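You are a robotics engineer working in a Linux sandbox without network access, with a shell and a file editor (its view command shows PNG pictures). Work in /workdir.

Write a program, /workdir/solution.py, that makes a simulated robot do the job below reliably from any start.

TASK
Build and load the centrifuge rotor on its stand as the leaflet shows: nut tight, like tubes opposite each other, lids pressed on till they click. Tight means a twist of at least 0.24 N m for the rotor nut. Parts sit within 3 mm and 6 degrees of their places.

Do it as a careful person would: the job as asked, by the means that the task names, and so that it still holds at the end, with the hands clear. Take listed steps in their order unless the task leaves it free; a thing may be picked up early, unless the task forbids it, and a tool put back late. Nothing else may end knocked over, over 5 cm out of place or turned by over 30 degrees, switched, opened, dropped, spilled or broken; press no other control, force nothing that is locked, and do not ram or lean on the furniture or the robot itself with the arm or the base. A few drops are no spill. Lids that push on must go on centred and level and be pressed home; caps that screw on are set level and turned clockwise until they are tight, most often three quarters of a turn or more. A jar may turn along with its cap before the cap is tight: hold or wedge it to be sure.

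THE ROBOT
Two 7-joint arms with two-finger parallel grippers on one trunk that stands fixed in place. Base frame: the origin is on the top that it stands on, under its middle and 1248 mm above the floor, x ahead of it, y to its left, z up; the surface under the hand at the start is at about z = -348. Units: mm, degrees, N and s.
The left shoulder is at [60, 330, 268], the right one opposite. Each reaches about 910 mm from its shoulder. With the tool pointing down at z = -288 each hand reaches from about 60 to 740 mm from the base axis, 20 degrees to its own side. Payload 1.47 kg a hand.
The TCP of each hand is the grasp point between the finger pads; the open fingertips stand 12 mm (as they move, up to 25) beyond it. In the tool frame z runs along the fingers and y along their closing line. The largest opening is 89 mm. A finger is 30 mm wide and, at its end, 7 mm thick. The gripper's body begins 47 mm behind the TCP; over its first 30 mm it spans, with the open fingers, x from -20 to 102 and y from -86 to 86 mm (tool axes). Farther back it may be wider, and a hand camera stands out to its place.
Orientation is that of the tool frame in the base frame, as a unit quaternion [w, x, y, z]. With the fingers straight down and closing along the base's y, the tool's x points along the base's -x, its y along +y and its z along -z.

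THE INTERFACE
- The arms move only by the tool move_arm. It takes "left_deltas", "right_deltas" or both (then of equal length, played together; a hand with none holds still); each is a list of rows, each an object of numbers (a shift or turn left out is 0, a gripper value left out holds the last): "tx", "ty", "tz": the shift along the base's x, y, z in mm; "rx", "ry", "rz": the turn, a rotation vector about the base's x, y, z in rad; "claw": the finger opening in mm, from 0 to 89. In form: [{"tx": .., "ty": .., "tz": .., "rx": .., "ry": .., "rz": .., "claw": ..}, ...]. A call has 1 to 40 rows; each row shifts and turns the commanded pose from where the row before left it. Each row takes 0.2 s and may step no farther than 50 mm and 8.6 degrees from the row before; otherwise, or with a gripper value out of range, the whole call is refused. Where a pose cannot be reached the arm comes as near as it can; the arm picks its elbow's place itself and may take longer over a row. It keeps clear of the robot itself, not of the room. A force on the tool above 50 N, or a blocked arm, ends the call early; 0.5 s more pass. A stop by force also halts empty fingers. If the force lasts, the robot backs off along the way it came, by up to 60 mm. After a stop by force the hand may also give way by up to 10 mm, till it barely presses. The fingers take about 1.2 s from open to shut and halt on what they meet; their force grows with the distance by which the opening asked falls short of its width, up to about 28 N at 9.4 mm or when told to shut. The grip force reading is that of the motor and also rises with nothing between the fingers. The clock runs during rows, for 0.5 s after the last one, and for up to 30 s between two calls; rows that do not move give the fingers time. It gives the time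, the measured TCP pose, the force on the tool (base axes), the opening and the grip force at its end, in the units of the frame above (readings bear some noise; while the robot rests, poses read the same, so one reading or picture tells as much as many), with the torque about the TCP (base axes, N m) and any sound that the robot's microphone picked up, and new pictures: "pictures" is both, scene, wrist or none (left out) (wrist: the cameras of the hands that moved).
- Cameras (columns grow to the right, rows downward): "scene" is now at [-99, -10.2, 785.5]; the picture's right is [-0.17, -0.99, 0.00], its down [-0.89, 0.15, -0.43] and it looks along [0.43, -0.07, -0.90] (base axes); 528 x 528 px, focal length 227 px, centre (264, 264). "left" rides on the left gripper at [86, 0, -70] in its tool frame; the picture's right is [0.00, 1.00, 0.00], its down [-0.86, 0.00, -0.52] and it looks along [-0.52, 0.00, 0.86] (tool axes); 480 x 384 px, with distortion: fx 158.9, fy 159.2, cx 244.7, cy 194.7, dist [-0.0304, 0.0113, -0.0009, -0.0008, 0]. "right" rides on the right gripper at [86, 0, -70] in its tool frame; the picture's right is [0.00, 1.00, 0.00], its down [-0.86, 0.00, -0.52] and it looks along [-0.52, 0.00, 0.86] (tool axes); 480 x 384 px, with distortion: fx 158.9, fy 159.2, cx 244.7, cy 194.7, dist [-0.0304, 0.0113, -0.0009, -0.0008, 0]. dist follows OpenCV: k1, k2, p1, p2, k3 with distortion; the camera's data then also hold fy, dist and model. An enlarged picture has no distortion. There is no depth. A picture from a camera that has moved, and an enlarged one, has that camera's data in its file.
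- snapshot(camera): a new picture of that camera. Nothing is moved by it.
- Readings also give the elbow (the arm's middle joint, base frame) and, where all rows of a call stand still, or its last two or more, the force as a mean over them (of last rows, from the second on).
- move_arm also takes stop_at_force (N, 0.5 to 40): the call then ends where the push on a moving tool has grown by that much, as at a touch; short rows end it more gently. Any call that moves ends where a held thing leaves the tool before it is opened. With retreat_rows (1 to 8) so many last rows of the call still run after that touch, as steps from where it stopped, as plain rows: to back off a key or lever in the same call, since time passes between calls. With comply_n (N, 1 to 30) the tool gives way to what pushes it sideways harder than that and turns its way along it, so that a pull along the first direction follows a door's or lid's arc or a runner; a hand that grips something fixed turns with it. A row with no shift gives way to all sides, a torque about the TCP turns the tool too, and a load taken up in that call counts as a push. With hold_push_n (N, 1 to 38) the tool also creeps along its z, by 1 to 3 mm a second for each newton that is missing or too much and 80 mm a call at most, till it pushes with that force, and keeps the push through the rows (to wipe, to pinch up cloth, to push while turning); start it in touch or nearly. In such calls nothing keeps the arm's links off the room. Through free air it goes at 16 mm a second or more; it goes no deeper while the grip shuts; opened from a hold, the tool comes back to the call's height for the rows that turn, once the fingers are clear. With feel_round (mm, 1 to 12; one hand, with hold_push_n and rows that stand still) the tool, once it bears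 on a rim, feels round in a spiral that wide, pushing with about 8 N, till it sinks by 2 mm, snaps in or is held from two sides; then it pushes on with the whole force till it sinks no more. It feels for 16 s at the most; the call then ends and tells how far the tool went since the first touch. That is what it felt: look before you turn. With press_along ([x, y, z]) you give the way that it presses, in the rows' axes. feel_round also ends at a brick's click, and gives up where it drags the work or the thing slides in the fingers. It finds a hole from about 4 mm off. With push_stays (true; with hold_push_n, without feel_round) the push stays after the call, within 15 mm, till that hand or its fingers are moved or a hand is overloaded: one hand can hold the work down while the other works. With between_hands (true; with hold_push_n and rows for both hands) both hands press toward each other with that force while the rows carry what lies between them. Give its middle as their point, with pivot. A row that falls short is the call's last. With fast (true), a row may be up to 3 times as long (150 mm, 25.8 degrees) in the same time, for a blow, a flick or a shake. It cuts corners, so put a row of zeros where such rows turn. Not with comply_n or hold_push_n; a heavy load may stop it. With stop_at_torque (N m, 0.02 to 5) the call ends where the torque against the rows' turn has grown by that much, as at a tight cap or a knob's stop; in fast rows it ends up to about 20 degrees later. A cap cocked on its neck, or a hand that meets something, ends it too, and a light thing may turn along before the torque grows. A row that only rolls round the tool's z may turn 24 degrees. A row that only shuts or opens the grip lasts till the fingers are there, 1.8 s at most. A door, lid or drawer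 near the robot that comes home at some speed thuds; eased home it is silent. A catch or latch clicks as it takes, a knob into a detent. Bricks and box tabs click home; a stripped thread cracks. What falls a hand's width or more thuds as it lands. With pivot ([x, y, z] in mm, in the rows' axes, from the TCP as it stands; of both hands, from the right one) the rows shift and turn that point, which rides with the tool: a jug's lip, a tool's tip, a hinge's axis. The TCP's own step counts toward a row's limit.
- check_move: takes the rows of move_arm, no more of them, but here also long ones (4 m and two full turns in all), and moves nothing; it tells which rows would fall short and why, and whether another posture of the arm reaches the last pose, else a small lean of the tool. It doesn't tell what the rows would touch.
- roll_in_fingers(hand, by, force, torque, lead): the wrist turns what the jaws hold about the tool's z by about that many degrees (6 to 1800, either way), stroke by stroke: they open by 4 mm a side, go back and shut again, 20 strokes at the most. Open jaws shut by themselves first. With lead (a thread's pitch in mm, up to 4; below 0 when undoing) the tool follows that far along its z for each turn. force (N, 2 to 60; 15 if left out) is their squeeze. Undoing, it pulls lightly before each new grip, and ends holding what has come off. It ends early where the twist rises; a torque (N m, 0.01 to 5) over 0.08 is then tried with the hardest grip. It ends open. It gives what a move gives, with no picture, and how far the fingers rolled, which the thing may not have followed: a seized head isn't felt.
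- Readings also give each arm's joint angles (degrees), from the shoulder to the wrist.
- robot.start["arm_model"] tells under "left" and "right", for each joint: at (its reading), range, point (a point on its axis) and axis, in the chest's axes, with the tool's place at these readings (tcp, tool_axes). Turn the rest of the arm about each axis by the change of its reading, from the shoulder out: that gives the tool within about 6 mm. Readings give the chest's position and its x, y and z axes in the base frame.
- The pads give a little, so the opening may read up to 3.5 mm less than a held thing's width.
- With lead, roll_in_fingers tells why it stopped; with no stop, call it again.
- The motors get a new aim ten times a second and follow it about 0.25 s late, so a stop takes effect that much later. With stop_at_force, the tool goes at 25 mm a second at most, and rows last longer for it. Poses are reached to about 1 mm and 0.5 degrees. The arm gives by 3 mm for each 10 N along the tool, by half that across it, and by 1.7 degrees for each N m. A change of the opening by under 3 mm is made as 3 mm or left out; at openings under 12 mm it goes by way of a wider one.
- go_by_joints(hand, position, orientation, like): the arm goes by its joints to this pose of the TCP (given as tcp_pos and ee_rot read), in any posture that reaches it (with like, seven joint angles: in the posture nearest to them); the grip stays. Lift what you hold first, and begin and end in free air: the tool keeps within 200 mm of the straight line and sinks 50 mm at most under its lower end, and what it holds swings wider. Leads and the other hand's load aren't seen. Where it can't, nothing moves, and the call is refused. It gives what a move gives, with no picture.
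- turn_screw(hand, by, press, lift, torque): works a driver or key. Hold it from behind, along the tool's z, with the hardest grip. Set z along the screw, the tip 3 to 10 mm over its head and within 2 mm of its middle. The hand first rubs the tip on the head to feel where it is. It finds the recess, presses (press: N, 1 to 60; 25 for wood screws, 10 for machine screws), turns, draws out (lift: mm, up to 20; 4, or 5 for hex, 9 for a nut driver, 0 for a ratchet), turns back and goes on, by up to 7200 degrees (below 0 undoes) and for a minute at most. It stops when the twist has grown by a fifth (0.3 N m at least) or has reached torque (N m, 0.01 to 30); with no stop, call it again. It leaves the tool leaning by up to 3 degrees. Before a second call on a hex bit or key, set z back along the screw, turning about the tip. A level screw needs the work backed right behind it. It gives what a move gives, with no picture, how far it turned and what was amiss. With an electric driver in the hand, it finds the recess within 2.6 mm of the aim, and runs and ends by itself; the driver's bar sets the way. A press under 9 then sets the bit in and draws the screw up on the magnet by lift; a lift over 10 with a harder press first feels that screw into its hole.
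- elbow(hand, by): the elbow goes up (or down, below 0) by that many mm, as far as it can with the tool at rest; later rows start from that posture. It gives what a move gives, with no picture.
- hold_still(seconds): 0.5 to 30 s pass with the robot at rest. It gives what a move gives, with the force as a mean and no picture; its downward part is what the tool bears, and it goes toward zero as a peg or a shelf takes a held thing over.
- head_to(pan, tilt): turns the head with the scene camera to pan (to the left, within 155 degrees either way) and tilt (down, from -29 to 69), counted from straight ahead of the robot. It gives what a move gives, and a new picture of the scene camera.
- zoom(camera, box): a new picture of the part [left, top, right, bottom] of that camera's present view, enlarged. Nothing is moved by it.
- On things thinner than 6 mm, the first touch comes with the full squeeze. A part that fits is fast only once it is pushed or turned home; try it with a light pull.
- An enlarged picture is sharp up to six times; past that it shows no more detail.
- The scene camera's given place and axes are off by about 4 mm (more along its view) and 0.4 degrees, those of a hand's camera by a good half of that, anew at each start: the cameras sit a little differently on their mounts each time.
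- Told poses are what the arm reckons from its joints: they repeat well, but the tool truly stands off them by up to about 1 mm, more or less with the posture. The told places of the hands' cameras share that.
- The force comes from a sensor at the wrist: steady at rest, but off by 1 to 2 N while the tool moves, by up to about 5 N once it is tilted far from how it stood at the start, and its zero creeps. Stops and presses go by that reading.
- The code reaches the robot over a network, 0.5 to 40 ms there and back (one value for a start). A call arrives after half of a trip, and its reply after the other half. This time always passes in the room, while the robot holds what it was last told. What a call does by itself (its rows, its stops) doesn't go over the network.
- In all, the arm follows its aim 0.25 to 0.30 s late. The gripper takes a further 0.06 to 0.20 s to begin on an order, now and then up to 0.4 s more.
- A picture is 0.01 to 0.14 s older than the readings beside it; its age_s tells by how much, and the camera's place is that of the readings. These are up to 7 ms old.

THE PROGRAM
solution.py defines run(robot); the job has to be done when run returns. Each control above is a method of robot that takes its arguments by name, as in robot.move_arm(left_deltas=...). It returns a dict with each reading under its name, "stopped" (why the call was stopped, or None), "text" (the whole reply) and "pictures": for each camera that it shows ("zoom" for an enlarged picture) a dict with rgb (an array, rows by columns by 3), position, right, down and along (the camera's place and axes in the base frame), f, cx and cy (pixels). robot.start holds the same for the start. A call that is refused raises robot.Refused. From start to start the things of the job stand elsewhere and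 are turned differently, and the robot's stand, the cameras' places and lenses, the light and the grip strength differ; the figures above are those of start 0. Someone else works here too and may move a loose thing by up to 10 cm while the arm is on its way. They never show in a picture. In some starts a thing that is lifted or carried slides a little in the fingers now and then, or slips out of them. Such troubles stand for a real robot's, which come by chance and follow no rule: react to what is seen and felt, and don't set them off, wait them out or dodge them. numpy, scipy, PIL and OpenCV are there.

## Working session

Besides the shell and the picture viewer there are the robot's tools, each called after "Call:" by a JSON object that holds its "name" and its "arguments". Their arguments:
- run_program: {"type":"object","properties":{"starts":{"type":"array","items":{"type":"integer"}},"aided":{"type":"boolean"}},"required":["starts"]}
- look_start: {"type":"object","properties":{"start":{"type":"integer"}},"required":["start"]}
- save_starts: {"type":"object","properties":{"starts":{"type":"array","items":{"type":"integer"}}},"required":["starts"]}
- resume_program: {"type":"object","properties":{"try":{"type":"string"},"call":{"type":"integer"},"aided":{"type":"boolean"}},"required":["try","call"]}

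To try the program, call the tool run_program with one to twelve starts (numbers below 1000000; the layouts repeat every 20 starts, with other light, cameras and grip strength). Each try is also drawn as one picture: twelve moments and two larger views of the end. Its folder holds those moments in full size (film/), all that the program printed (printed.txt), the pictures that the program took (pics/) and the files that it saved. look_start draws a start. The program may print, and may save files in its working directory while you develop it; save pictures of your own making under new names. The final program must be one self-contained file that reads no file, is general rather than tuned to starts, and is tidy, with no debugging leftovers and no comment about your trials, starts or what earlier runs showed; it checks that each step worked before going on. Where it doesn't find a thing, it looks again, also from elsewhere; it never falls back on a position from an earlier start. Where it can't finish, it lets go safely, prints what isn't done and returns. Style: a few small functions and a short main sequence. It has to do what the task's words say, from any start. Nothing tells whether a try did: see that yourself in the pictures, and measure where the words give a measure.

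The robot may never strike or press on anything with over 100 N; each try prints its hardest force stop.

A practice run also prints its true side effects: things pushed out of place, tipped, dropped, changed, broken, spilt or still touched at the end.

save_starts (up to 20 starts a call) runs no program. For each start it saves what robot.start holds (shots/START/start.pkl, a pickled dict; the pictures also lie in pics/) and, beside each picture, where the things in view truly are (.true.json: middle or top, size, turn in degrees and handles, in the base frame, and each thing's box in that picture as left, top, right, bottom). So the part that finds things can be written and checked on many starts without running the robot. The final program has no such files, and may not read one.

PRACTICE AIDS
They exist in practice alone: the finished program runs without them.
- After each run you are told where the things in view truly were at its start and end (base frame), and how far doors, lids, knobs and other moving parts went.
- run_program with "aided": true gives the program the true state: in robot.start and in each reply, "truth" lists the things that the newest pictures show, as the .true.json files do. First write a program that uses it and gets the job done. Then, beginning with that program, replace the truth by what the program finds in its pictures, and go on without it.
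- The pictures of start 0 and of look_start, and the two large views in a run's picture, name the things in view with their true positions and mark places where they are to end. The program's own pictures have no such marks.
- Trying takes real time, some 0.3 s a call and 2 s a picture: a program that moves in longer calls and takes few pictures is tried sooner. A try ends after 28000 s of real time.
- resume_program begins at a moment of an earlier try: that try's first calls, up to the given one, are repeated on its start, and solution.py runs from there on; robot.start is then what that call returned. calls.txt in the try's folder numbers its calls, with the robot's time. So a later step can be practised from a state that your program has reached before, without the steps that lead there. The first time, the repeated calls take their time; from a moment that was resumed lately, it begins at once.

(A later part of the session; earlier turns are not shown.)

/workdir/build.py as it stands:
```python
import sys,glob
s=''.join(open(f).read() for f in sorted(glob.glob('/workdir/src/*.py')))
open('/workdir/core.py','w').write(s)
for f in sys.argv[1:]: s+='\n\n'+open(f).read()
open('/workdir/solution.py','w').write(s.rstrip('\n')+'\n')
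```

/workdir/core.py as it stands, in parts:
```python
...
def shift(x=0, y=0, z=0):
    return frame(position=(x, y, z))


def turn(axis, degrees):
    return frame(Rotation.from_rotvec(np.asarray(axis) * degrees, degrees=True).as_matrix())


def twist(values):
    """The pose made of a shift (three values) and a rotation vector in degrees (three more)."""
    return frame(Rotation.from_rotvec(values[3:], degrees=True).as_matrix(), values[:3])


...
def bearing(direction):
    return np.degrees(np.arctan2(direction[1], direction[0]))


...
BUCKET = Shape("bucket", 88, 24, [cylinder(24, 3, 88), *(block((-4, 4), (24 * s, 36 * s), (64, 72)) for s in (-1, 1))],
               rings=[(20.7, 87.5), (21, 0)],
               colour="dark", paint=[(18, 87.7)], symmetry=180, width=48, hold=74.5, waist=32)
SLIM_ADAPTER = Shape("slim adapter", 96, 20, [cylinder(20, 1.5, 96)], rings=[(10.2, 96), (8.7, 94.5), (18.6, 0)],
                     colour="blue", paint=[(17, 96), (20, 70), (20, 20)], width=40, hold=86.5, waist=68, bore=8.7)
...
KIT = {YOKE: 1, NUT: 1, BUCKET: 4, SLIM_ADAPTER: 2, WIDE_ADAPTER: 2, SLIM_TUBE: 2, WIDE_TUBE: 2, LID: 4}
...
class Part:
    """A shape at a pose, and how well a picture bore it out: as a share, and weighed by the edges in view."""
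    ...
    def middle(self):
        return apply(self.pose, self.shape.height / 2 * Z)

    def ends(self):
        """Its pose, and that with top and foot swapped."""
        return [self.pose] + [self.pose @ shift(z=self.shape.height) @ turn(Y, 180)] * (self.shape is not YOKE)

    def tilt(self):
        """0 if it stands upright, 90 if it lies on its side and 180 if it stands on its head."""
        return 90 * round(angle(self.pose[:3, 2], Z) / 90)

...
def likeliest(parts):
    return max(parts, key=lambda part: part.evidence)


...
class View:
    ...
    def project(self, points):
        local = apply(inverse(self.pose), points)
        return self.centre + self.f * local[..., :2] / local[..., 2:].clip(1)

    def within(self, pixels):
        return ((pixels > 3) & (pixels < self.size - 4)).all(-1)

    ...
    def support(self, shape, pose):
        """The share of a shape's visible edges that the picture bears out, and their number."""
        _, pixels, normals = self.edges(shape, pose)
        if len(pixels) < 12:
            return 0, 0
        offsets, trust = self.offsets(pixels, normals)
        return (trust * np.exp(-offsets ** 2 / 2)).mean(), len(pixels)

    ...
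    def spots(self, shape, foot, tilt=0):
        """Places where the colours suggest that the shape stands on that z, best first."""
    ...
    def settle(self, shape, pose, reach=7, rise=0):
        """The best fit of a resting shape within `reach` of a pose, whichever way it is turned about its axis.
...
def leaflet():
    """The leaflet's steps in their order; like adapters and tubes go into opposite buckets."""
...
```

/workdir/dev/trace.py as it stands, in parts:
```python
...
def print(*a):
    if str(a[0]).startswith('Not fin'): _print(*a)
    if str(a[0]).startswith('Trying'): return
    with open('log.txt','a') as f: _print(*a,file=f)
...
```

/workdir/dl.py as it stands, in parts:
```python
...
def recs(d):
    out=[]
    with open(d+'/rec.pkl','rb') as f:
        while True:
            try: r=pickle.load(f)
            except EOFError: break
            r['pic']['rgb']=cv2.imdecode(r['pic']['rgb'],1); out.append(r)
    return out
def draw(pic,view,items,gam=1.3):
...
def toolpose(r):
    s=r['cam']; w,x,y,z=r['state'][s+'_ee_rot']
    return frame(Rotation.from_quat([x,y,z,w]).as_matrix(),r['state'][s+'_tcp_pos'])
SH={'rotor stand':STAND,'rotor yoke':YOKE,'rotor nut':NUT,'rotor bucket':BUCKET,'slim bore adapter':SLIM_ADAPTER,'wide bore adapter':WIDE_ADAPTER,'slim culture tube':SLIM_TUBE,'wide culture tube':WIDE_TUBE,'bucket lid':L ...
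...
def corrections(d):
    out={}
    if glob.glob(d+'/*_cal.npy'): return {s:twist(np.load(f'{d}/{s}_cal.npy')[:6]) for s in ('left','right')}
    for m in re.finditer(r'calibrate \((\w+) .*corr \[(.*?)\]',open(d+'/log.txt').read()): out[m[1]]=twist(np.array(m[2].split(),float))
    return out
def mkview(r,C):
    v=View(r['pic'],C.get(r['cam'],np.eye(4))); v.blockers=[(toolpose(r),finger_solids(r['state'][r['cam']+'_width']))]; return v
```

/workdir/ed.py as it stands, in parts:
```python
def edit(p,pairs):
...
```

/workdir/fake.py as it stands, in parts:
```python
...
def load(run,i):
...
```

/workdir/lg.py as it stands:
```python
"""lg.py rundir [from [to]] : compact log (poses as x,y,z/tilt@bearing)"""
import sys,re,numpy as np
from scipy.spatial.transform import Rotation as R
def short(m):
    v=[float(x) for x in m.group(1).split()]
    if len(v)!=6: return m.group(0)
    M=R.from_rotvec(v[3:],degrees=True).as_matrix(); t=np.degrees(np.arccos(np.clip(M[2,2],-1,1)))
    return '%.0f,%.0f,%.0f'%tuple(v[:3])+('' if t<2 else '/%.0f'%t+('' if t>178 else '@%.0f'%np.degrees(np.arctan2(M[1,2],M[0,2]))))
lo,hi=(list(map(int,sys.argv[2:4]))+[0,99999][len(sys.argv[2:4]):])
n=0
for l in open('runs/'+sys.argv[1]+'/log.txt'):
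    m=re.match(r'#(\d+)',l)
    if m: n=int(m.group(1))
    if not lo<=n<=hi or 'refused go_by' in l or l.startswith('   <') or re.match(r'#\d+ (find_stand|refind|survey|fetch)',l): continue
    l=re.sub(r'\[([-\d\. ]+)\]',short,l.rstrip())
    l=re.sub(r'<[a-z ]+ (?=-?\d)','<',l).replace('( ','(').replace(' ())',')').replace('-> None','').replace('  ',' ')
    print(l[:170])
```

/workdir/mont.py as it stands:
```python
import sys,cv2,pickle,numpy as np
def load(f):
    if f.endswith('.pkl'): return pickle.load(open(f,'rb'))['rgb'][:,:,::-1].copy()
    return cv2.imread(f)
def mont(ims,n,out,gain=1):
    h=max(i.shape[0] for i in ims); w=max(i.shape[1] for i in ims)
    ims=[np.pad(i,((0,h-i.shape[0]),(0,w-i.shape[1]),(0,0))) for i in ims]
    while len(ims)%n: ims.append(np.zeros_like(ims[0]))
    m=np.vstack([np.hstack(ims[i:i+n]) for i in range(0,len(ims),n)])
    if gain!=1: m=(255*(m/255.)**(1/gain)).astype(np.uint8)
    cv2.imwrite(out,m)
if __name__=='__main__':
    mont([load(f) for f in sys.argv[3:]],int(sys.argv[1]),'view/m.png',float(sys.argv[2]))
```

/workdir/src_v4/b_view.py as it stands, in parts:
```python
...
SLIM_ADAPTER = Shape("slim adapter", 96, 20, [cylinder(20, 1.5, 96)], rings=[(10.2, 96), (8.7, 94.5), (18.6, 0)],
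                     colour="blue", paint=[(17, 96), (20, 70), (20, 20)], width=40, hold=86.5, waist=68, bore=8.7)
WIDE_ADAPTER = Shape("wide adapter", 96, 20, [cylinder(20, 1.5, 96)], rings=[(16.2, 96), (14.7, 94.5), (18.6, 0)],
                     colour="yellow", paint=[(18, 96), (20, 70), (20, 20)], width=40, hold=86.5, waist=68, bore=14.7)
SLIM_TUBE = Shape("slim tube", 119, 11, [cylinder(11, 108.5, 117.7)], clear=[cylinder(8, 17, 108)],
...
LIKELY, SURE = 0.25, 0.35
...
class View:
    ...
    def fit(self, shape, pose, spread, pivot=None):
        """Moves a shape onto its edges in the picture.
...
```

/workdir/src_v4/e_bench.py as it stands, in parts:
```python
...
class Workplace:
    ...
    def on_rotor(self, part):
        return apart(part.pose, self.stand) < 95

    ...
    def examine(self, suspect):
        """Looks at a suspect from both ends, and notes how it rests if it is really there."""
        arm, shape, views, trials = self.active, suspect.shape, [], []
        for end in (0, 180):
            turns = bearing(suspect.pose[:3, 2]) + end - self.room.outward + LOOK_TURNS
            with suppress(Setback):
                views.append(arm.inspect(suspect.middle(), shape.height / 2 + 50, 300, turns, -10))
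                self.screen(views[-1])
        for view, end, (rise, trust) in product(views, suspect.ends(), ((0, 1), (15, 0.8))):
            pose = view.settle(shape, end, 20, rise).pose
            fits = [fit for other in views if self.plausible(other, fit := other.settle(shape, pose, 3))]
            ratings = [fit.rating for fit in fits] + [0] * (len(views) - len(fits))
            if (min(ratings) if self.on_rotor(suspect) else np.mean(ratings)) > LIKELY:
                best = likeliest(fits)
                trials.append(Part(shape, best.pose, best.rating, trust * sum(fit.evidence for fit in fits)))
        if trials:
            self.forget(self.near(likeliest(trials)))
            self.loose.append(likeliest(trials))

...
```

Call:
{"name": "resume_program", "arguments": {"try": "033_start308", "call": 469, "aided": true}}

```text
start 308: the program ran to its end; ended at 1145 s after 230 calls; force stops 0; side effects: none; picture: runs/036_start308/film.png
truly, at the start (base frame, mm): rotor stand middle [467.0, 49.0, -284.0], turned -3.0 degrees; rotor yoke middle [392.0, -148.0, -334.0], turned 90.0 degrees; rotor bucket middle [505.0, -293.0, -304.0], turned 88.0 degrees; wide bore adapter middle [424.0, 378.0, -300.0], turned -179.0 degrees; wide culture tube middle [417.0, 320.0, -290.0], turned -99.0 degrees; rotor bucket middle [259.0, -444.0, -304.0], turned -125.0 degrees; slim bore adapter middle [515.0, 278.0, -300.0], turned 86.0 degrees; slim culture tube middle [371.0, 464.0, -283.0], turned 89.0 degrees; rotor bucket middle [415.0, -328.0, -304.0], turned -27.0 degrees; wide bore adapter middle [356.0, 542.0, -300.0], turned -140.0 degrees; wide culture tube middle [231.0, 335.0, -290.0], turned -99.0 degrees; rotor bucket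 middle [315.0, -330.0, -304.0], turned 171.0 degrees; slim bore adapter middle [336.0, 217.0, -300.0], turned 166.0 degrees; slim culture tube middle [259.0, 466.0, -283.0], turned 89.0 degrees; rotor nut middle [202.0, -275.0, -338.0], turned -149.0 degrees; bucket lid middle [421.0, 233.0, -321.0], turned -3.0 degrees
truly, at the end (base frame, mm): rotor stand middle [467.0, 49.0, -284.0], turned -3.0 degrees; rotor yoke middle [467.0, 49.0, -250.0], turned 87.0 degrees; rotor bucket middle [538.0, 44.0, -274.0], turned 177.0 degrees; wide bore adapter middle [424.0, 378.0, -300.0], turned -179.0 degrees; wide culture tube middle [417.0, 320.0, -290.0], turned -99.0 degrees; rotor bucket middle [463.0, -22.0, -274.0], turned 87.0 degrees; slim bore adapter middle [538.0, 44.0, -266.0], turned 39.0 degrees; slim culture tube middle [371.0, 464.0, -283.0], turned 89.0 degrees; rotor bucket middle [395.0, 54.0, -274.0], turned -3.0 degrees; wide bore adapter middle [356.0, 542.0, -300.0], turned -140.0 degrees; wide culture tube middle [231.0, 335.0, -290.0], turned -99.0 degrees; rotor bucket middle [470.0, 121.0, -274.0], turned 87.0 degrees; slim bore adapter middle [396.0, 54.0, -266.0], turned 10.0 degrees; slim culture tube middle [259.0, 466.0, -283.0], turned 89.0 degrees; rotor nut middle [467.0, 49.0, -226.0], turned -99.0 degrees; bucket lid middle [421.0, 233.0, -321.0], turned -3.0 degrees
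calls 636 real 429 cpu 48
```

```bash
cd /workdir; python3 lg.py 036_start308; echo; sed -n '/^25[0-9] /p;/^26[0-6] /p;/^27[0-4] /p;/^28[0-4] /p;/^29[0-7] /p' runs/035_start302/state.txt | awk '{printf "%s %s %s", $1,$2,$3; for(i=13;i<=NF;i++) printf " %s",$i; print ""}' | cut -c1-150
```

```text
== step 7 slim adapter at call 408
#413 suspects ( slim adapter) -> (<174,-189,-253/180 r0.15>)
#427 examine (<174,-189,-253/180 r0.15>) ()
#440 examine (<396,52,-303 r0.00>) ()
#446 suspects ( slim adapter) -> ()
#451 suspects ( slim adapter) -> (<176,-191,-253/180 r0.22>)
#456 suspects ( slim adapter) -> ()
#460 suspects ( slim adapter) -> (<171,-199,-253/180 r0.55> <203,-212,-329/90@170 r0.53> <135,-188,-253/180 r0.28> <190,-188,-329/90@-100 r0.16> <216,-210,-349 r0.14>)
#473 examine (<203,-212,-329/90@170 r0.53>) (<195,-205,-329/90@162 r0.54>)
#483 !! the right hand was stopped: stopped in row 1 (right hand): the force on the tool changed by as much as was asked; the commanded pose now lies on the row's line, a
#494 !! the right hand was stopped: stopped in row 1 (right hand): the force on the tool changed by as much as was asked; the commanded pose now lies on the row's line, a
#506 !! the slim adapter is turned
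#520 !! the slim adapter is turned
#538 approach (right <195,-205,-328/90@162 r0.37> -12,-0,16/75@0) -> (<195,-205,-329/90@162 r0.44> 0.29)
#547  go_by_joints: heard: thud | stopped (right hand): the held thing left the tool; the commanded pose is now the measured one
#547 !! the slim adapter slipped out of the fingers
#552 suspects ( slim adapter) -> (<563,-213,-329/90@120 r0.58> <533,-177,-349 r0.21> <555,-196,-253/180 r0.15> <552,-213,-349 r0.15>)
#566 examine (<563,-213,-329/90@120 r0.58>) (<518,-131,-329/90@-62 r0.72>)
#578 approach (right <518,-131,-329/90@-62 r0.72> 12,0,71/105@-180) -> (<518,-131,-329/90@-62 r0.66> -0.26)
#590 look_at_held (right) <-66,1,29/105@-0 r0.82>
#594 put_down (right 452,-183,-349 ) 
#613 approach (left <452,-183,-349 r1.00> 0,0,110/180) -> (<449,-184,-348 r0.69> 0.23)
#622 look_at_held (left) <1,-0,110/180 r0.78>
#623 measure (left [bucket] (5 5 0.70)) -> <394,53,-318 r0.67> nominal 394,52,-318
#627 lower_into_seat (left [slim adapter] 394,53,-314) -> short 0.6
#631 measure (left [slim adapter] (4 4 6)) -> <394,53,-313 r0.76> nominal 394,53,-314

250 move_arm fetch [459.1, -315.2, -292.3] 50.8 0.1 [-1.0, -0.1, -1.7]
251 go_by_joints approach [459.6, -315.0, -238.7] 50.8 0.1 [-0.8, 0.1, -1.6]
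252 go_by_joints approach [459.6, -314.8, -184.4] 50.8 0.0 [-0.5, -0.2, -2.0]
253 go_by_joints approach [458.5, -315.0, -111.3] 50.8 0.0 [-1.1, 0.4, -2.1]
254 go_by_joints approach [458.9, -314.9, -37.5] 50.8 0.0 [-1.0, 0.1, -1.5]
255 go_by_joints approach [498.7, -310.0, -28.1] 50.8 0.1 [-0.7, -0.4, -1.3]
256 go_by_joints approach [560.3, -352.5, 24.1] 50.8 0.2 [-0.5, -0.2, -0.3]
257 go_by_joints approach [477.9, -372.2, -20.5] 50.8 0.0 [0.8, -0.7, 0.1]
258 go_by_joints approach [421.8, -381.5, -37.8] 50.8 0.1 [0.6, 0.2, 0.3]
259 go_by_joints approach [421.1, -381.2, -103.2] 50.8 0.0 [0.7, -0.3, 0.5]
260 go_by_joints approach [421.8, -381.5, -167.7] 50.8 0.0 [0.4, 0.0, 0.5]
261 move_arm approach [421.7, -381.4, -167.4] 50.8 0.0 [0.7, -0.1, 0.6]
262 zoom approach
263 move_arm approach [421.2, -381.8, -260.6] 50.8 0.0 [-0.1, 0.3, 2.5]
264 move_arm fetch [421.0, -381.1, -260.2] 50.8 0.1 [0.4, -0.7, 2.8]
265 go_by_joints approach [420.9, -380.5, -184.5] 50.8 0.1 [0.7, 0.1, 0.4]
266 go_by_joints approach [421.0, -381.7, -110.8] 50.8 0.1 [0.8, 0.0, 0.2]
270 go_by_joints approach [421.5, -381.3, -167.6] 50.8 0.0 [0.7, -0.1, 0.3]
271 move_arm approach [421.6, -381.4, -167.7] 50.8 0.1 [0.6, -0.1, 0.6]
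272 zoom approach
273 move_arm approach [421.2, -381.3, -260.9] 50.8 0.0 [0.5, 0.2, 2.7]
274 move_arm fetch [422.1, -381.8, -260.2] 16.9 0.0 [0.3, 0.2, 2.4]
280 go_by_joints approach [421.9, -381.8, -168.1] 16.9 0.0 [1.0, -0.7, 0.4]
281 move_arm approach [421.6, -380.8, -166.9] 16.9 0.1 [0.8, -0.4, 0.7]
282 zoom approach
283 move_arm approach [421.8, -381.0, -262.5] 16.9 0.1 [0.6, 0.4, 2.1]
284 move_arm fetch [421.6, -381.8, -261.7] 50.0 0.1 [1.1, -0.4, 2.7]
290 go_by_joints approach [428.6, -370.0, -103.2] 50.0 0.0 [-0.5, -0.6, -0.9]
291 go_by_joints approach [428.3, -370.5, -168.5] 50.0 0.1 [-0.9, 0.0, -0.8]
292 move_arm approach [428.3, -369.2, -167.2] 50.0 0.1 [-0.5, 0.0, -0.9]
293 zoom approach
294 move_arm approach [428.6, -370.1, -273.2] 50.0 0.1 [-0.4, -0.3, -1.1]
295 zoom approach
296 move_arm approach [429.2, -372.6, -285.9] 50.0 0.0 [-0.1, -0.8, -0.8]
297 move_arm approach [430.2, -371.5, -316.8] 50.0 0.1 [-0.8, -0.5, -1.0]
```

```bash
cd /workdir; export OMP_NUM_THREADS=1 OPENBLAS_NUM_THREADS=1; cat > t_turned.py <<'E'
from dl import *
C=corrections('runs/034_start308'); R=recs('runs/036_start308'); ims=[]
part=Part(SLIM_ADAPTER,shift(195,-205,-329)@turn(Z,162)@turn(Y,90))
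for r in R:
    if r['n'] in (506,520,536):
        v=mkview(r,C); fits=[v.settle(SLIM_ADAPTER,e) for e in part.ends()]
        t=[t for t in r['truth'] if t['name'].startswith('slim bore') and t['centre'][1]<-100]
        print(r['n'],toolpose(r)[:3,3],[(f.middle().round(),round(bearing(f.pose[:3,2])),round(f.rating,2),round(f.evidence)) for f in fits],[(x['centre'],x['yaw'],x['tilt']) for x in t])
        ims.append(draw(r['pic'],v,[(SLIM_ADAPTER,likeliest(fits).pose)]))
C=corrections('runs/034_start302'); R=recs('runs/034_start302')
ph=twist(np.array([314.89,-30.87,-334.2,82.39,-34.52,39.24]))
for r in R:
    if 278<r['n']<=292: ims.append(draw(r['pic'],mkview(r,C),[(BUCKET,ph)]))
    if r['tag']=='survey':
        v=mkview(r,C); P=shift(340,-501,-348)
        if v.within(v.project([340,-501,-260])):
            sp=v.spots(BUCKET,-348); f=v.settle(BUCKET,P); print(r['n'],'settle',round(f.rating,2),[(s.pose[:2,3].round().tolist(),round(float(s.rating),2)) for s in sp]); ims.append(draw(r['pic'],v,[(BUCKET,f.pose)]))
mont(ims,4,'view/m.png')
E
python3 t_turned.py
```

```text
506 [ 183.3 -202.  -268.5] [(array([ 149., -191., -328.]), 162, np.float64(0.19), 10), (array([ 148., -190., -328.]), -18, np.float64(0.41), 18)] [([149.0, -191.0, -328.0], -108.0, 90)]
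520 [ 171.4 -198.  -268.2] [(array([ 149., -191., -328.]), 162, np.float64(0.38), 61), (array([ 148., -190., -328.]), -18, np.float64(0.46), 25)] [([149.0, -191.0, -328.0], -108.0, 90)]
536 [ 179.8 -200.2 -267.7] [(array([ 149., -191., -328.]), 162, np.float64(0.44), 79), (array([ 148., -190., -329.]), -18, np.float64(0.46), 26)] [([149.0, -191.0, -328.0], -108.0, 90)]
112 settle 0.24 [([457.0, -499.0], 0.92), ([340.0, -499.0], 0.88), ([230.0, -488.0], 0.75), ([194.0, -243.0], 0.41), ([263.0, -258.0], 0.4), ([142.0, -447.0], 0.36), ([142.0, -423.0], 0.36)]
```

View /workdir/view/m.png

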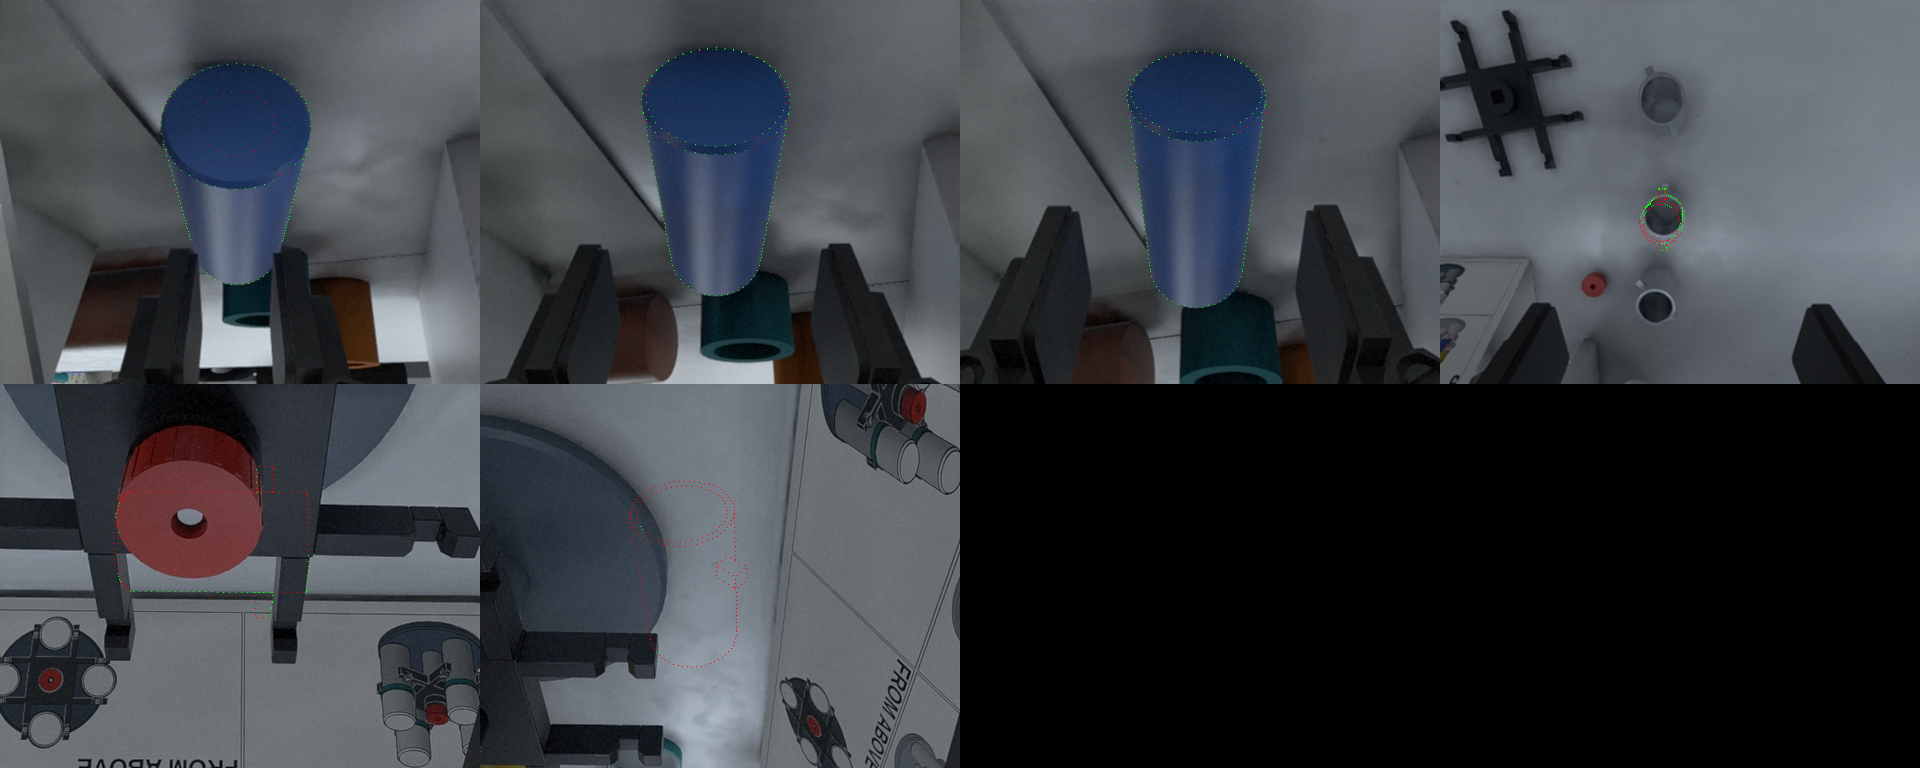

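```bash
cd /workdir; export OMP_NUM_THREADS=1 OPENBLAS_NUM_THREADS=1; cat > t_exam.py <<'E'
from dl import *
import sys,os
from multiprocessing import Pool
names={s.name:s for s in KIT}; back={v:k for k,v in SH.items()}
def job(d):
    out=[]
    txt=open(d+'/log.txt').read().split('\n')
    if not any(' examine ' in l for l in txt): return out
    C=corrections(d)
    if len(C)<2: return out
    R=recs(d); step=0; last=0
    for l in txt:
        if m:=re.match(r'== step (\d+)',l): step=int(m[1])
        m=re.match(r'#(\d+) (suspects|examine)',l)
        if not m: continue
        n=int(m[1])
        if m[2]=='examine':
            ps=re.findall(r'<([a-z ]+) \[(.*?)\] r([\d.]+)>',l); sh=names[ps[0][0]]
            got=[p for p in ps[1:] if p[0]==ps[0][0]]
            if got:
                P=twist(np.array(got[-1][1].split(),float)); st=pickle.load(open(f'{d}/state{step}.pkl','rb')); steps=leaflet()
                fix=[(st['stand']@s,k.shape.solids) for k,s in zip(steps[:step],st['seats'])]
                row=[]; real=False
                for r in R:
                    if last<r['n']<=n and r['tag']=='examine':
                        v=mkview(r,C); v.blockers+=fix; f=v.settle(sh,P,3); row.append('%.2f/%3d/%4.0f'%(f.rating,v.support(sh,f.pose)[1],f.evidence))
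                        real|=any(t['name']==back[sh] and np.linalg.norm(np.array(t['centre'])-Part(sh,P).middle())<15 for t in r['truth'] or [])
                out.append(f"{'real' if real else 'PHANTOM'} {d[5:]} #{n} {sh.name} tilt{Part(sh,P).tilt()} {Part(sh,P).middle().round()} "+'  '.join(row))
        last=n
    return out
ds=[d for k in ('024','025','027','029','031','032','034') for d in sorted(glob.glob(f'runs/{k}_*')) if os.path.exists(d+'/rec.pkl')]
with Pool(4) as p:
    for o in p.imap(job,ds):
        for l in o: print(l)
E
nproc; timeout 560 python3 t_exam.py 2>&1 | sort | cut -c1-130
```

```text
1
PHANTOM 025_start1 #728 lid tilt0 [ 226. -158.   26.] 0.61/371/ 171  0.26/221/  25
PHANTOM 025_start21 #1035 bucket tilt90 [-5. 24. 19.] 0.23/216/  17  0.26/227/  25
PHANTOM 025_start21 #1119 bucket tilt90 [ 5. 25. 25.] 0.29/225/  32
PHANTOM 025_start21 #1225 bucket tilt0 [-45.   0.  42.] 0.15/227/   1  0.38/225/  53
PHANTOM 027_start106 #745 lid tilt0 [ 637.  102. -321.] 0.48/371/ 124  0.42/370/  99
PHANTOM 027_start106 #781 lid tilt0 [ 637.  102. -321.] 0.45/371/ 112  0.46/371/ 115
PHANTOM 027_start106 #810 lid tilt0 [ 213.  313. -321.] 0.44/371/ 109  0.09/371/ -22
PHANTOM 029_start124 #765 lid tilt0 [ 206.  324. -322.] 0.37/372/  81  0.43/371/ 103
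PHANTOM 029_start124 #804 lid tilt0 [ 207.  324. -321.] 0.35/371/  74  0.42/371/ 101
PHANTOM 029_start124 #820 lid tilt0 [ 207.  324. -321.] 0.38/371/  85  0.47/371/ 119
PHANTOM 029_start124 #857 lid tilt0 [ 301.  540. -321.] 0.40/371/  93  0.41/371/  96
PHANTOM 029_start125 #677 bucket tilt180 [ 413.  -52. -298.] 0.03/185/ -22  0.48/ 35/  12
PHANTOM 029_start125 #877 bucket tilt180 [ 418.  -48. -305.] 0.06/203/ -18  0.54/ 27/  10
PHANTOM 031_start119 #862 lid tilt0 [ 366.  406. -322.] 0.52/371/ 139  0.58/371/ 161
PHANTOM 031_start125 #694 wide tube tilt0 [ 448.   30. -261.] 0.04/110/ -12  0.50/112/  40
PHANTOM 031_start127 #643 wide tube tilt0 [ 431.  -31. -263.] 0.46/127/  39  0.07/110/  -9
PHANTOM 031_start141 #730 wide tube tilt0 [131. -11.  92.] 0.49/118/  40  0.19/127/   6
PHANTOM 031_start141 #776 wide tube tilt0 [267.  13.  89.] 0.50/117/  41  0.08/129/ -10
PHANTOM 034_start302 #292 bucket tilt90 [ 316.  -75. -332.] 0.53/ 49/  19  0.00/223/ -33
real 024_start1 #1000 wide tube tilt0 [ 299. -494.   57.] 0.63/209/ 101  0.60/209/  94
real 024_start1 #1032 wide tube tilt0 [ 220. -486.   57.] 0.53/209/  80  0.64/209/ 103
real 024_start1 #207 yoke tilt0 [307. 196.  12.] 0.57/654/ 272  0.58/713/ 304
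real 024_start1 #310 bucket tilt0 [112. 225.  43.] 0.68/224/ 118  0.73/231/ 135
real 024_start12 #167 yoke tilt0 [ 564. -293. -335.] 0.61/686/ 317  0.58/680/ 290
real 024_start12 #344 bucket tilt90 [ 480. -331. -325.] 0.41/238/  61  0.70/249/ 138
real 024_start12 #466 slim adapter tilt0 [ 420.  240. -300.] 0.56/169/  70  0.63/167/  80
real 024_start12 #480 slim adapter tilt0 [ 420.  240. -300.] 0.60/168/  76  0.62/169/  80
real 024_start12 #534 slim adapter tilt0 [ 305.  537. -300.] 0.61/167/  76  0.64/170/  83
real 024_start12 #738 wide tube tilt0 [ 323.  346. -290.] 0.51/209/  76  0.33/209/  37
real 024_start12 #778 wide tube tilt90 [ 247.  337. -331.] 0.31/231/  38  0.39/222/  54
real 024_start12 #848 wide tube tilt90 [ 246.  335. -333.] 0.42/231/  63  0.41/222/  58
real 024_start14 #577 wide tube tilt90 [ 573.  290. -332.] 0.52/212/  78  0.49/224/  77
real 024_start16 #199 nut tilt0 [ 611. -213. -338.] 0.78/ 94/  59  0.78/ 94/  60
real 024_start16 #400 bucket tilt0 [ 205. -255. -305.] 0.62/222/ 104
real 024_start2 #205 nut tilt0 [ 157. -402. -338.] 0.76/ 95/  58
real 024_start2 #221 nut tilt0 [ 157. -402. -338.] 0.76/ 95/  58
real 024_start2 #238 nut tilt0 [ 157. -401. -338.] 0.77/ 95/  59
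real 024_start2 #254 nut tilt0 [ 157. -401. -338.] 0.78/ 95/  60
real 024_start2 #270 nut tilt0 [ 157. -402. -338.] 0.78/ 95/  60
real 024_start2 #286 nut tilt0 [ 157. -402. -338.] 0.78/ 95/  60
real 024_start2 #302 nut tilt0 [ 157. -402. -338.] 0.75/ 95/  57
real 024_start2 #318 nut tilt0 [ 157. -401. -338.] 0.77/ 95/  59
real 024_start2 #334 nut tilt0 [ 157. -401. -338.] 0.76/ 94/  57
real 024_start2 #350 nut tilt0 [ 157. -402. -338.] 0.76/ 95/  58
real 024_start2 #366 nut tilt0 [ 157. -401. -338.] 0.77/ 95/  59
real 024_start2 #384 nut tilt0 [ 157. -402. -338.] 0.76/ 95/  58
real 024_start2 #400 nut tilt0 [ 157. -402. -338.] 0.78/ 95/  60
real 024_start21 #270 bucket tilt0 [112. 225.  43.] 0.73/223/ 130  0.78/231/ 146
real 024_start3 #1676 slim tube tilt0 [ 261.  347. -283.] 0.11/132/  -5  0.38/183/  42
real 024_start3 #1834 slim tube tilt90 [ 105.  263. -337.] 0.48/185/  61
real 024_start3 #1855 slim tube tilt90 [ 105.  263. -337.] 0.51/183/  66  0.46/185/  58
real 024_start3 #2030 slim tube tilt90 [ 104.  263. -336.] 0.44/185/  54
real 024_start3 #2090 slim tube tilt90 [ 105.  263. -336.] 0.46/185/  58
real 024_start3 #2102 slim tube tilt90 [ 105.  263. -336.] 0.47/183/  59
real 024_start3 #2287 slim tube tilt90 [ 105.  263. -336.] 0.46/185/  58
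real 024_start3 #2347 slim tube tilt90 [ 104.  263. -336.] 0.47/185/  59
real 024_start3 #383 slim adapter tilt0 [ 573.  430. -300.] 0.68/169/  89  0.58/169/  72
real 025_start1 #275 bucket tilt0 [112. 225.  43.] 0.68/224/ 118  0.72/231/ 132
real 025_start21 #273 bucket tilt0 [112. 225.  43.] 0.73/223/ 129  0.79/231/ 147
real 025_start21 #372 bucket tilt90 [333. 528.  23.] 0.45/245/  74  0.80/251/ 164
real 025_start21 #408 bucket tilt0 [214. 428.  43.] 0.77/231/ 143  0.78/243/ 153
real 025_start21 #445 bucket tilt90 [142. 459.  24.] 0.44/239/  69  0.47/197/  64
real 025_start25 #247 bucket tilt0 [ 507. -491. -306.] 0.73/231/ 135  0.68/227/ 121
real 025_start27 #217 nut tilt0 [ 121. -450. -338.] 0.74/ 94/  56
real 025_start28 #258 bucket tilt0 [ 507. -292. -306.] 0.68/227/ 121  0.65/243/ 120
real 025_start28 #543 wide adapter tilt0 [ 358.  541. -301.] 0.61/183/  85  0.72/186/ 106
real 025_start7 #218 nut tilt0 [ 130. -450. -338.] 0.77/ 94/  58
real 027_start100 #530 slim tube tilt0 [ 263.  354. -284.] 0.37/183/  41  0.46/183/  57
real 027_start101 #368 bucket tilt0 [111. 225.  43.] 0.67/227/ 117  0.72/231/ 133
real 027_start103 #344 bucket tilt0 [ 158. -593. -306.] 0.46/232/  72
real 027_start103 #389 bucket tilt90 [ 205. -678. -325.] 0.46/236/  72  0.28/179/  23
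real 027_start103 #642 slim tube tilt0 [ 376.  354. -284.] 0.38/183/  43  0.41/183/  47
real 027_start105 #275 bucket tilt0 [ 440. -490. -305.] 0.67/228/ 119  0.62/225/ 105
real 027_start105 #486 wide adapter tilt0 [ 354.  239. -300.] 0.65/182/  92  0.63/182/  87
real 027_start107 #244 bucket tilt0 [ 506. -398. -305.] 0.63/224/ 108  0.56/231/  94
real 027_start108 #355 bucket tilt0 [ 257. -444. -305.] 0.70/223/ 122  0.57/232/  97
real 027_start108 #523 wide adapter tilt0 [ 357.  540. -300.] 0.64/182/  88  0.71/183/ 102
real 027_start110 #384 slim adapter tilt90 [ 454.  133. -328.] 0.54/184/ 107  0.65/173/ 130
real 027_start111 #374 slim adapter tilt0 [ 437.  175. -301.] 0.65/169/  84  0.59/167/  74
real 027_start111 #524 wide adapter tilt0 [ 278.  431. -301.] 0.52/182/  67  0.65/184/  91
real 029_start124 #291 bucket tilt90 [ 418. -328. -324.] 0.37/237/  53  0.45/174/  52
real 029_start125 #1313 bucket tilt0 [ 399. -183. -304.] 0.74/227/ 133  0.65/244/ 121
real 029_start126 #310 bucket tilt0 [ 352. -299. -306.] 0.77/238/ 147  0.71/227/ 126
real 029_start127 #409 slim adapter tilt90 [ 206.  323. -321.] 0.67/184/ 145  0.52/138/  51
real 029_start127 #678 slim tube tilt90 [ 534. -190. -338.] 0.54/185/  72  0.65/ 48/  24
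real 029_start128 #532 wide adapter tilt0 [ 355.  540. -301.] 0.60/182/  82  0.65/185/  92
real 029_start129 #288 bucket tilt0 [ 205. -309. -304.] 0.71/227/ 126  0.66/243/ 123
real 029_start129 #304 bucket tilt0 [ 334. -363. -305.] 0.70/239/ 131  0.65/227/ 114
real 029_start134 #415 slim adapter tilt0 [ 190.  333. -300.] 0.53/169/  64  0.68/169/  90
real 032_start201 #371 bucket tilt0 [112. 225.  43.] 0.60/227/ 103  0.69/228/ 124
real 032_start201 #477 bucket tilt90 [311. 350.  23.] 0.39/240/  57  0.64/240/ 117
real 032_start203 #164 yoke tilt0 [ 571. -206. -337.] 0.61/726/ 330  0.53/744/ 284
real 032_start204 #291 bucket tilt0 [ 332. -417. -306.] 0.72/243/ 139  0.72/227/ 129
real 032_start204 #470 slim adapter tilt90 [ 203.  442. -328.] 0.25/184/  27  0.52/184/ 102
real 032_start206 #396 bucket tilt0 [ 387. -384. -303.] 0.62/240/ 113  0.56/227/  93
real 032_start206 #531 bucket tilt90 [ 495. -470. -323.] 0.31/240/  39  0.55/247/  98
real 032_start206 #821 slim tube tilt0 [ 375.  456. -285.] 0.45/183/  55  0.44/183/  54
real 032_start211 #437 bucket tilt90 [ 663. -261. -325.] 0.35/232/  47  0.42/175/  47
real 032_start214 #210 yoke tilt0 [ 394. -156. -336.] 0.54/664/ 259  0.49/661/ 228
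real 032_start215 #249 bucket tilt0 [ 669. -131. -305.] 0.61/239/ 110  0.58/235/ 101
real 032_start215 #287 bucket tilt90 [ 277. -576. -326.] 0.40/241/  59  0.65/247/ 124
real 032_start215 #530 slim adapter tilt0 [ 549.  451. -300.] 0.63/168/  81  0.73/167/  97
real 032_start218 #474 wide adapter tilt0 [ 556.  497. -302.] 0.63/182/  88  0.68/182/  96
real 032_start219 #329 bucket tilt0 [ 455. -379. -305.] 0.74/238/ 140  0.72/227/ 129
real 032_start219 #364 bucket tilt90 [ 559. -404. -325.] 0.37/227/  51  0.74/249/ 148
real 034_start302 #170 yoke tilt0 [ 469. -305. -336.] 0.61/623/ 286  0.57/633/ 268
real 034_start302 #330 bucket tilt90 [ 381. -349. -324.] 0.52/166/  62  0.35/233/  48
real 034_start302 #435 bucket tilt90 [ 467. -612. -326.] 0.72/249/ 143  0.42/241/  64
real 034_start308 #507 wide adapter tilt0 [ 357.  540. -300.] 0.63/182/  87  0.70/186/ 102
real 034_start308 #542 wide adapter tilt90 [ 256.  567. -328.] 0.68/184/ 146  0.73/134/  78
```

```bash
cd /workdir; export OMP_NUM_THREADS=1 OPENBLAS_NUM_THREADS=1; python3 - <<'E'
from ed import edit
edit('src/b_view.py',[
('''                     colour="blue", paint=[(17, 96), (20, 70), (20, 20)], width=40, hold=86.5, waist=68, bore=8.7)''',
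 '''                     colour="blue", paint=[(17, 96), (20, 70), (20, 20), (14, 0)],
                     width=40, hold=86.5, waist=68, bore=8.7)'''),
('''                     colour="yellow", paint=[(18, 96), (20, 70), (20, 20)], width=40, hold=86.5, waist=68, bore=14.7)''',
 '''                     colour="yellow", paint=[(18, 96), (20, 70), (20, 20), (14, 0)],
                     width=40, hold=86.5, waist=68, bore=14.7)'''),
])
edit('src/e_bench.py',[
('''            if (min(ratings) if self.on_rotor(suspect) else np.mean(ratings)) > LIKELY:
                best = likeliest(fits)
                trials.append(Part(shape, best.pose, best.rating, trust * sum(fit.evidence for fit in fits)))
''','''            evidence = sum(fit.evidence for fit in fits)
            if evidence > 25 and (min(ratings) if self.on_rotor(suspect) else np.mean(ratings)) > LIKELY:
                best = likeliest(fits)
                trials.append(Part(shape, best.pose, best.rating, trust * evidence))
'''),
])
E
python3 build.py; python3 t_turned.py | head -3 | cut -c1-220; cat t_end.py | head -30; ./mk.sh runs/x308 7 8
```

```text
506 [ 183.3 -202.  -268.5] [(array([ 149., -191., -328.]), 162, np.float64(0.43), 69), (array([ 148., -190., -328.]), -18, np.float64(0.41), 18)] [([149.0, -191.0, -328.0], -108.0, 90)]
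520 [ 171.4 -198.  -268.2] [(array([ 149., -191., -328.]), 162, np.float64(0.52), 100), (array([ 148., -190., -328.]), -18, np.float64(0.46), 25)] [([149.0, -191.0, -328.0], -108.0, 90)]
536 [ 179.8 -200.2 -267.7] [(array([ 149., -191., -328.]), 162, np.float64(0.54), 107), (array([ 148., -190., -329.]), -18, np.float64(0.46), 26)] [([149.0, -191.0, -328.0], -108.0, 90)]
from dl import *
import sys
for d in sorted(glob.glob(sys.argv[1])):
    R=recs(d); C=corrections(d)
    for r in R:
        if r['tag'] not in ('examine','approach') or not r['truth']: continue
        v=mkview(r,C)
        for t in r['truth']:
            if 'adapter' in t['name'] and 80<t['tilt']<100 and v.f*48/np.linalg.norm(v.pose[:3,3]-t['centre'])>100 and v.shows(np.array([t['centre']],float))[0]:
                sh=SH[t['name']]
                best=max((v.settle(sh,shift(*t['centre'][:2],t['centre'][2]-20)@turn(Z,y)@sh.resting(90)) for y in range(0,360,15)),key=lambda p:p.rating)
                a,b=(v.settle(sh,e) for e in best.ends())
                if a.evidence<b.evidence: a,b=b,a
                print(d[5:],r['n'],r['tag'],sh.name,t['centre'],'bearing %4.0f'%bearing(a.pose[:3,2]),'ratio %.2f'%(a.evidence/b.evidence),'match %.2f %.2f'%(v.bore_match(sh,a.pose),v.bore_match(sh,b.pose)),'rating %.2f %.2f'%(a.rating,b.rating))
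resume call 407
```

Call:
{"name": "resume_program", "arguments": {"try": "033_start308", "call": 469, "aided": true}}

```text
start 308: the program ran to its end; ended at 1285 s after 327 calls; force stops 0; side effects: none; picture: runs/037_start308/film.png
truly, at the start (base frame, mm): rotor stand middle [467.0, 49.0, -284.0], turned -3.0 degrees; rotor yoke middle [392.0, -148.0, -334.0], turned 90.0 degrees; rotor bucket middle [505.0, -293.0, -304.0], turned 88.0 degrees; wide bore adapter middle [424.0, 378.0, -300.0], turned -179.0 degrees; wide culture tube middle [417.0, 320.0, -290.0], turned -99.0 degrees; rotor bucket middle [259.0, -444.0, -304.0], turned -125.0 degrees; slim bore adapter middle [515.0, 278.0, -300.0], turned 86.0 degrees; slim culture tube middle [371.0, 464.0, -283.0], turned 89.0 degrees; rotor bucket middle [415.0, -328.0, -304.0], turned -27.0 degrees; wide bore adapter middle [356.0, 542.0, -300.0], turned -140.0 degrees; wide culture tube middle [231.0, 335.0, -290.0], turned -99.0 degrees; rotor bucket middle [315.0, -330.0, -304.0], turned 171.0 degrees; slim bore adapter middle [336.0, 217.0, -300.0], turned 166.0 degrees; slim culture tube middle [259.0, 466.0, -283.0], turned 89.0 degrees; rotor nut middle [202.0, -275.0, -338.0], turned -149.0 degrees; bucket lid middle [421.0, 233.0, -321.0], turned -3.0 degrees
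truly, at the end (base frame, mm): rotor stand middle [467.0, 49.0, -284.0], turned -3.0 degrees; rotor yoke middle [467.0, 49.0, -250.0], turned 87.0 degrees; rotor bucket middle [538.0, 44.0, -274.0], turned 177.0 degrees; wide bore adapter middle [424.0, 378.0, -300.0], turned -179.0 degrees; wide culture tube middle [417.0, 320.0, -290.0], turned -99.0 degrees; rotor bucket middle [463.0, -22.0, -274.0], turned 87.0 degrees; slim bore adapter middle [538.0, 44.0, -266.0], turned 39.0 degrees; slim culture tube middle [371.0, 464.0, -283.0], turned 89.0 degrees; rotor bucket middle [395.0, 54.0, -274.0], turned -3.0 degrees; wide bore adapter middle [356.0, 542.0, -300.0], turned -140.0 degrees; wide culture tube middle [231.0, 335.0, -290.0], turned -99.0 degrees; rotor bucket middle [470.0, 121.0, -274.0], turned 87.0 degrees; slim bore adapter middle [395.0, 54.0, -266.0], turned 72.0 degrees; slim culture tube middle [259.0, 466.0, -283.0], turned 89.0 degrees; rotor nut middle [467.0, 49.0, -226.0], turned -99.0 degrees; bucket lid middle [421.0, 233.0, -321.0], turned -3.0 degrees
calls 734 real 635 cpu 61
```

```bash
cd /workdir; python3 lg.py 037_start308 470 | cut -c1-140; grep 'slide_out' runs/037_start308/state.txt | awk '{printf "%s %s %s", $1,$2,$3; for(i=13;i<=NF;i++) printf " %s",$i; print ""}'
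```

```text
#470 suspects ( slim adapter) -> ()
#474 suspects ( slim adapter) -> (<204,-212,-329/90@170 r0.61> <169,-199,-253/180 r0.35> <137,-188,-253/180 r0.17> <217,-212,-349 r0.16> <19
#487 examine (<204,-212,-329/90@170 r0.61>) (<195,-205,-329/90@162 r0.59>)
#497 !! the right hand was stopped: stopped in row 1 (right hand): the force on the tool changed by as much as was asked; the commanded pose
#508 !! the right hand was stopped: stopped in row 1 (right hand): the force on the tool changed by as much as was asked; the commanded pose
#522 approach (right <195,-205,-329/90@162 r0.59> -11,-0,12/55@0) -> (<195,-205,-328/90@162 r0.44> 34.55)
#524 slide_out (right <230,-266,-328/90@162 r0.44>) 
#524 !! the fingers didn't get round the slim adapter
#541 approach (right <230,-266,-328/90@162 r0.44> -12,-0,16/75@0) -> (<230,-264,-329/90@161 r0.62> 0.61)
#544  go_by_joints: stopped (right hand): the held thing left the tool; the commanded pose is now the measured one
#544 !! the slim adapter slipped out of the fingers
#554 suspects ( slim adapter) -> (<241,-264,-329/90@160 r0.60> <229,-258,-253/180 r0.35> <211,-256,-349 r0.33> <177,-246,-349 r0.27> <165,-2
#569 examine (<241,-264,-329/90@160 r0.60>) (<240,-264,-330/90@159 r0.66>)
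#583 approach (right <240,-264,-330/90@159 r0.66> -12,0,16/75@0) -> (<241,-265,-328/91@159 r0.60> -0.55)
#585  move_arm: stopped in row 7 (right hand): the held thing left the tool; the commanded pose is now the measured one
#585 !! the slim adapter slipped out of the fingers
#594 suspects ( slim adapter) -> (<165,-238,-329/90@-20 r0.64> <229,-264,-349 r0.38> <243,-264,-253/180 r0.27> <188,-247,-349 r0.24> <179,-2
#609 examine (<165,-238,-329/90@-20 r0.64>) (<256,-269,-329/90@163 r0.67>)
#623 approach (right <256,-269,-329/90@163 r0.67> 12,0,16/75@-180) -> (<256,-269,-328/91@163 r0.59> 32.20)
#626 slide_out (right <256,-339,-328/91@163 r0.59>) 
#626 !! the fingers didn't get round the slim adapter
#642 approach (right <256,-339,-328/91@163 r0.59> 12,0,48/89@-180) -> (<257,-337,-329/90@161 r0.56> 0.24)
#653 look_at_held (right) <48,-1,16/90@180 r0.68>
#657 put_down (right 403,-205,-329/90@120 ) 
#675 approach (left <403,-205,-329/90@120 r1.00> 11,0,74/120@-180) -> (<400,-205,-328/90@120 r0.64> -0.35)
#689 look_at_held (left) <60,0,46/120@-180 r0.82>
#693 put_down (left 452,-183,-349 ) 
#711 approach (right <452,-183,-349 r1.00> 0,0,110/180) -> (<456,-184,-349 r0.65> 0.01)
#720 look_at_held (right) <-0,1,114/180 r0.76>
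#721 measure (right [bucket] (5 5 0.70)) -> <396,54,-319 r0.64> nominal 396,52,-319
#725 lower_into_seat (right [slim adapter] 396,54,-315) -> short 0.4
#729 measure (right [slim adapter] (4 4 6)) -> <396,54,-315 r0.80> nominal 396,54,-315
523 move_arm slide_out [217.4, -260.9, -283.4] 20.1 1.0 [-0.9, 2.3, 7.2]
524 move_arm slide_out [217.8, -261.5, -240.9] 19.7 0.1 [0.1, 1.2, 0.4]
624 move_arm slide_out [241.2, -333.4, -284.9] 20.4 1.2 [-0.7, 3.6, 9.9]
625 move_arm slide_out [240.8, -335.4, -242.4] 19.7 0.1 [-0.1, 1.2, 1.0]
626 move_arm slide_out [241.1, -333.3, -240.0] 19.7 0.2 [0.1, 1.2, 1.2]
```

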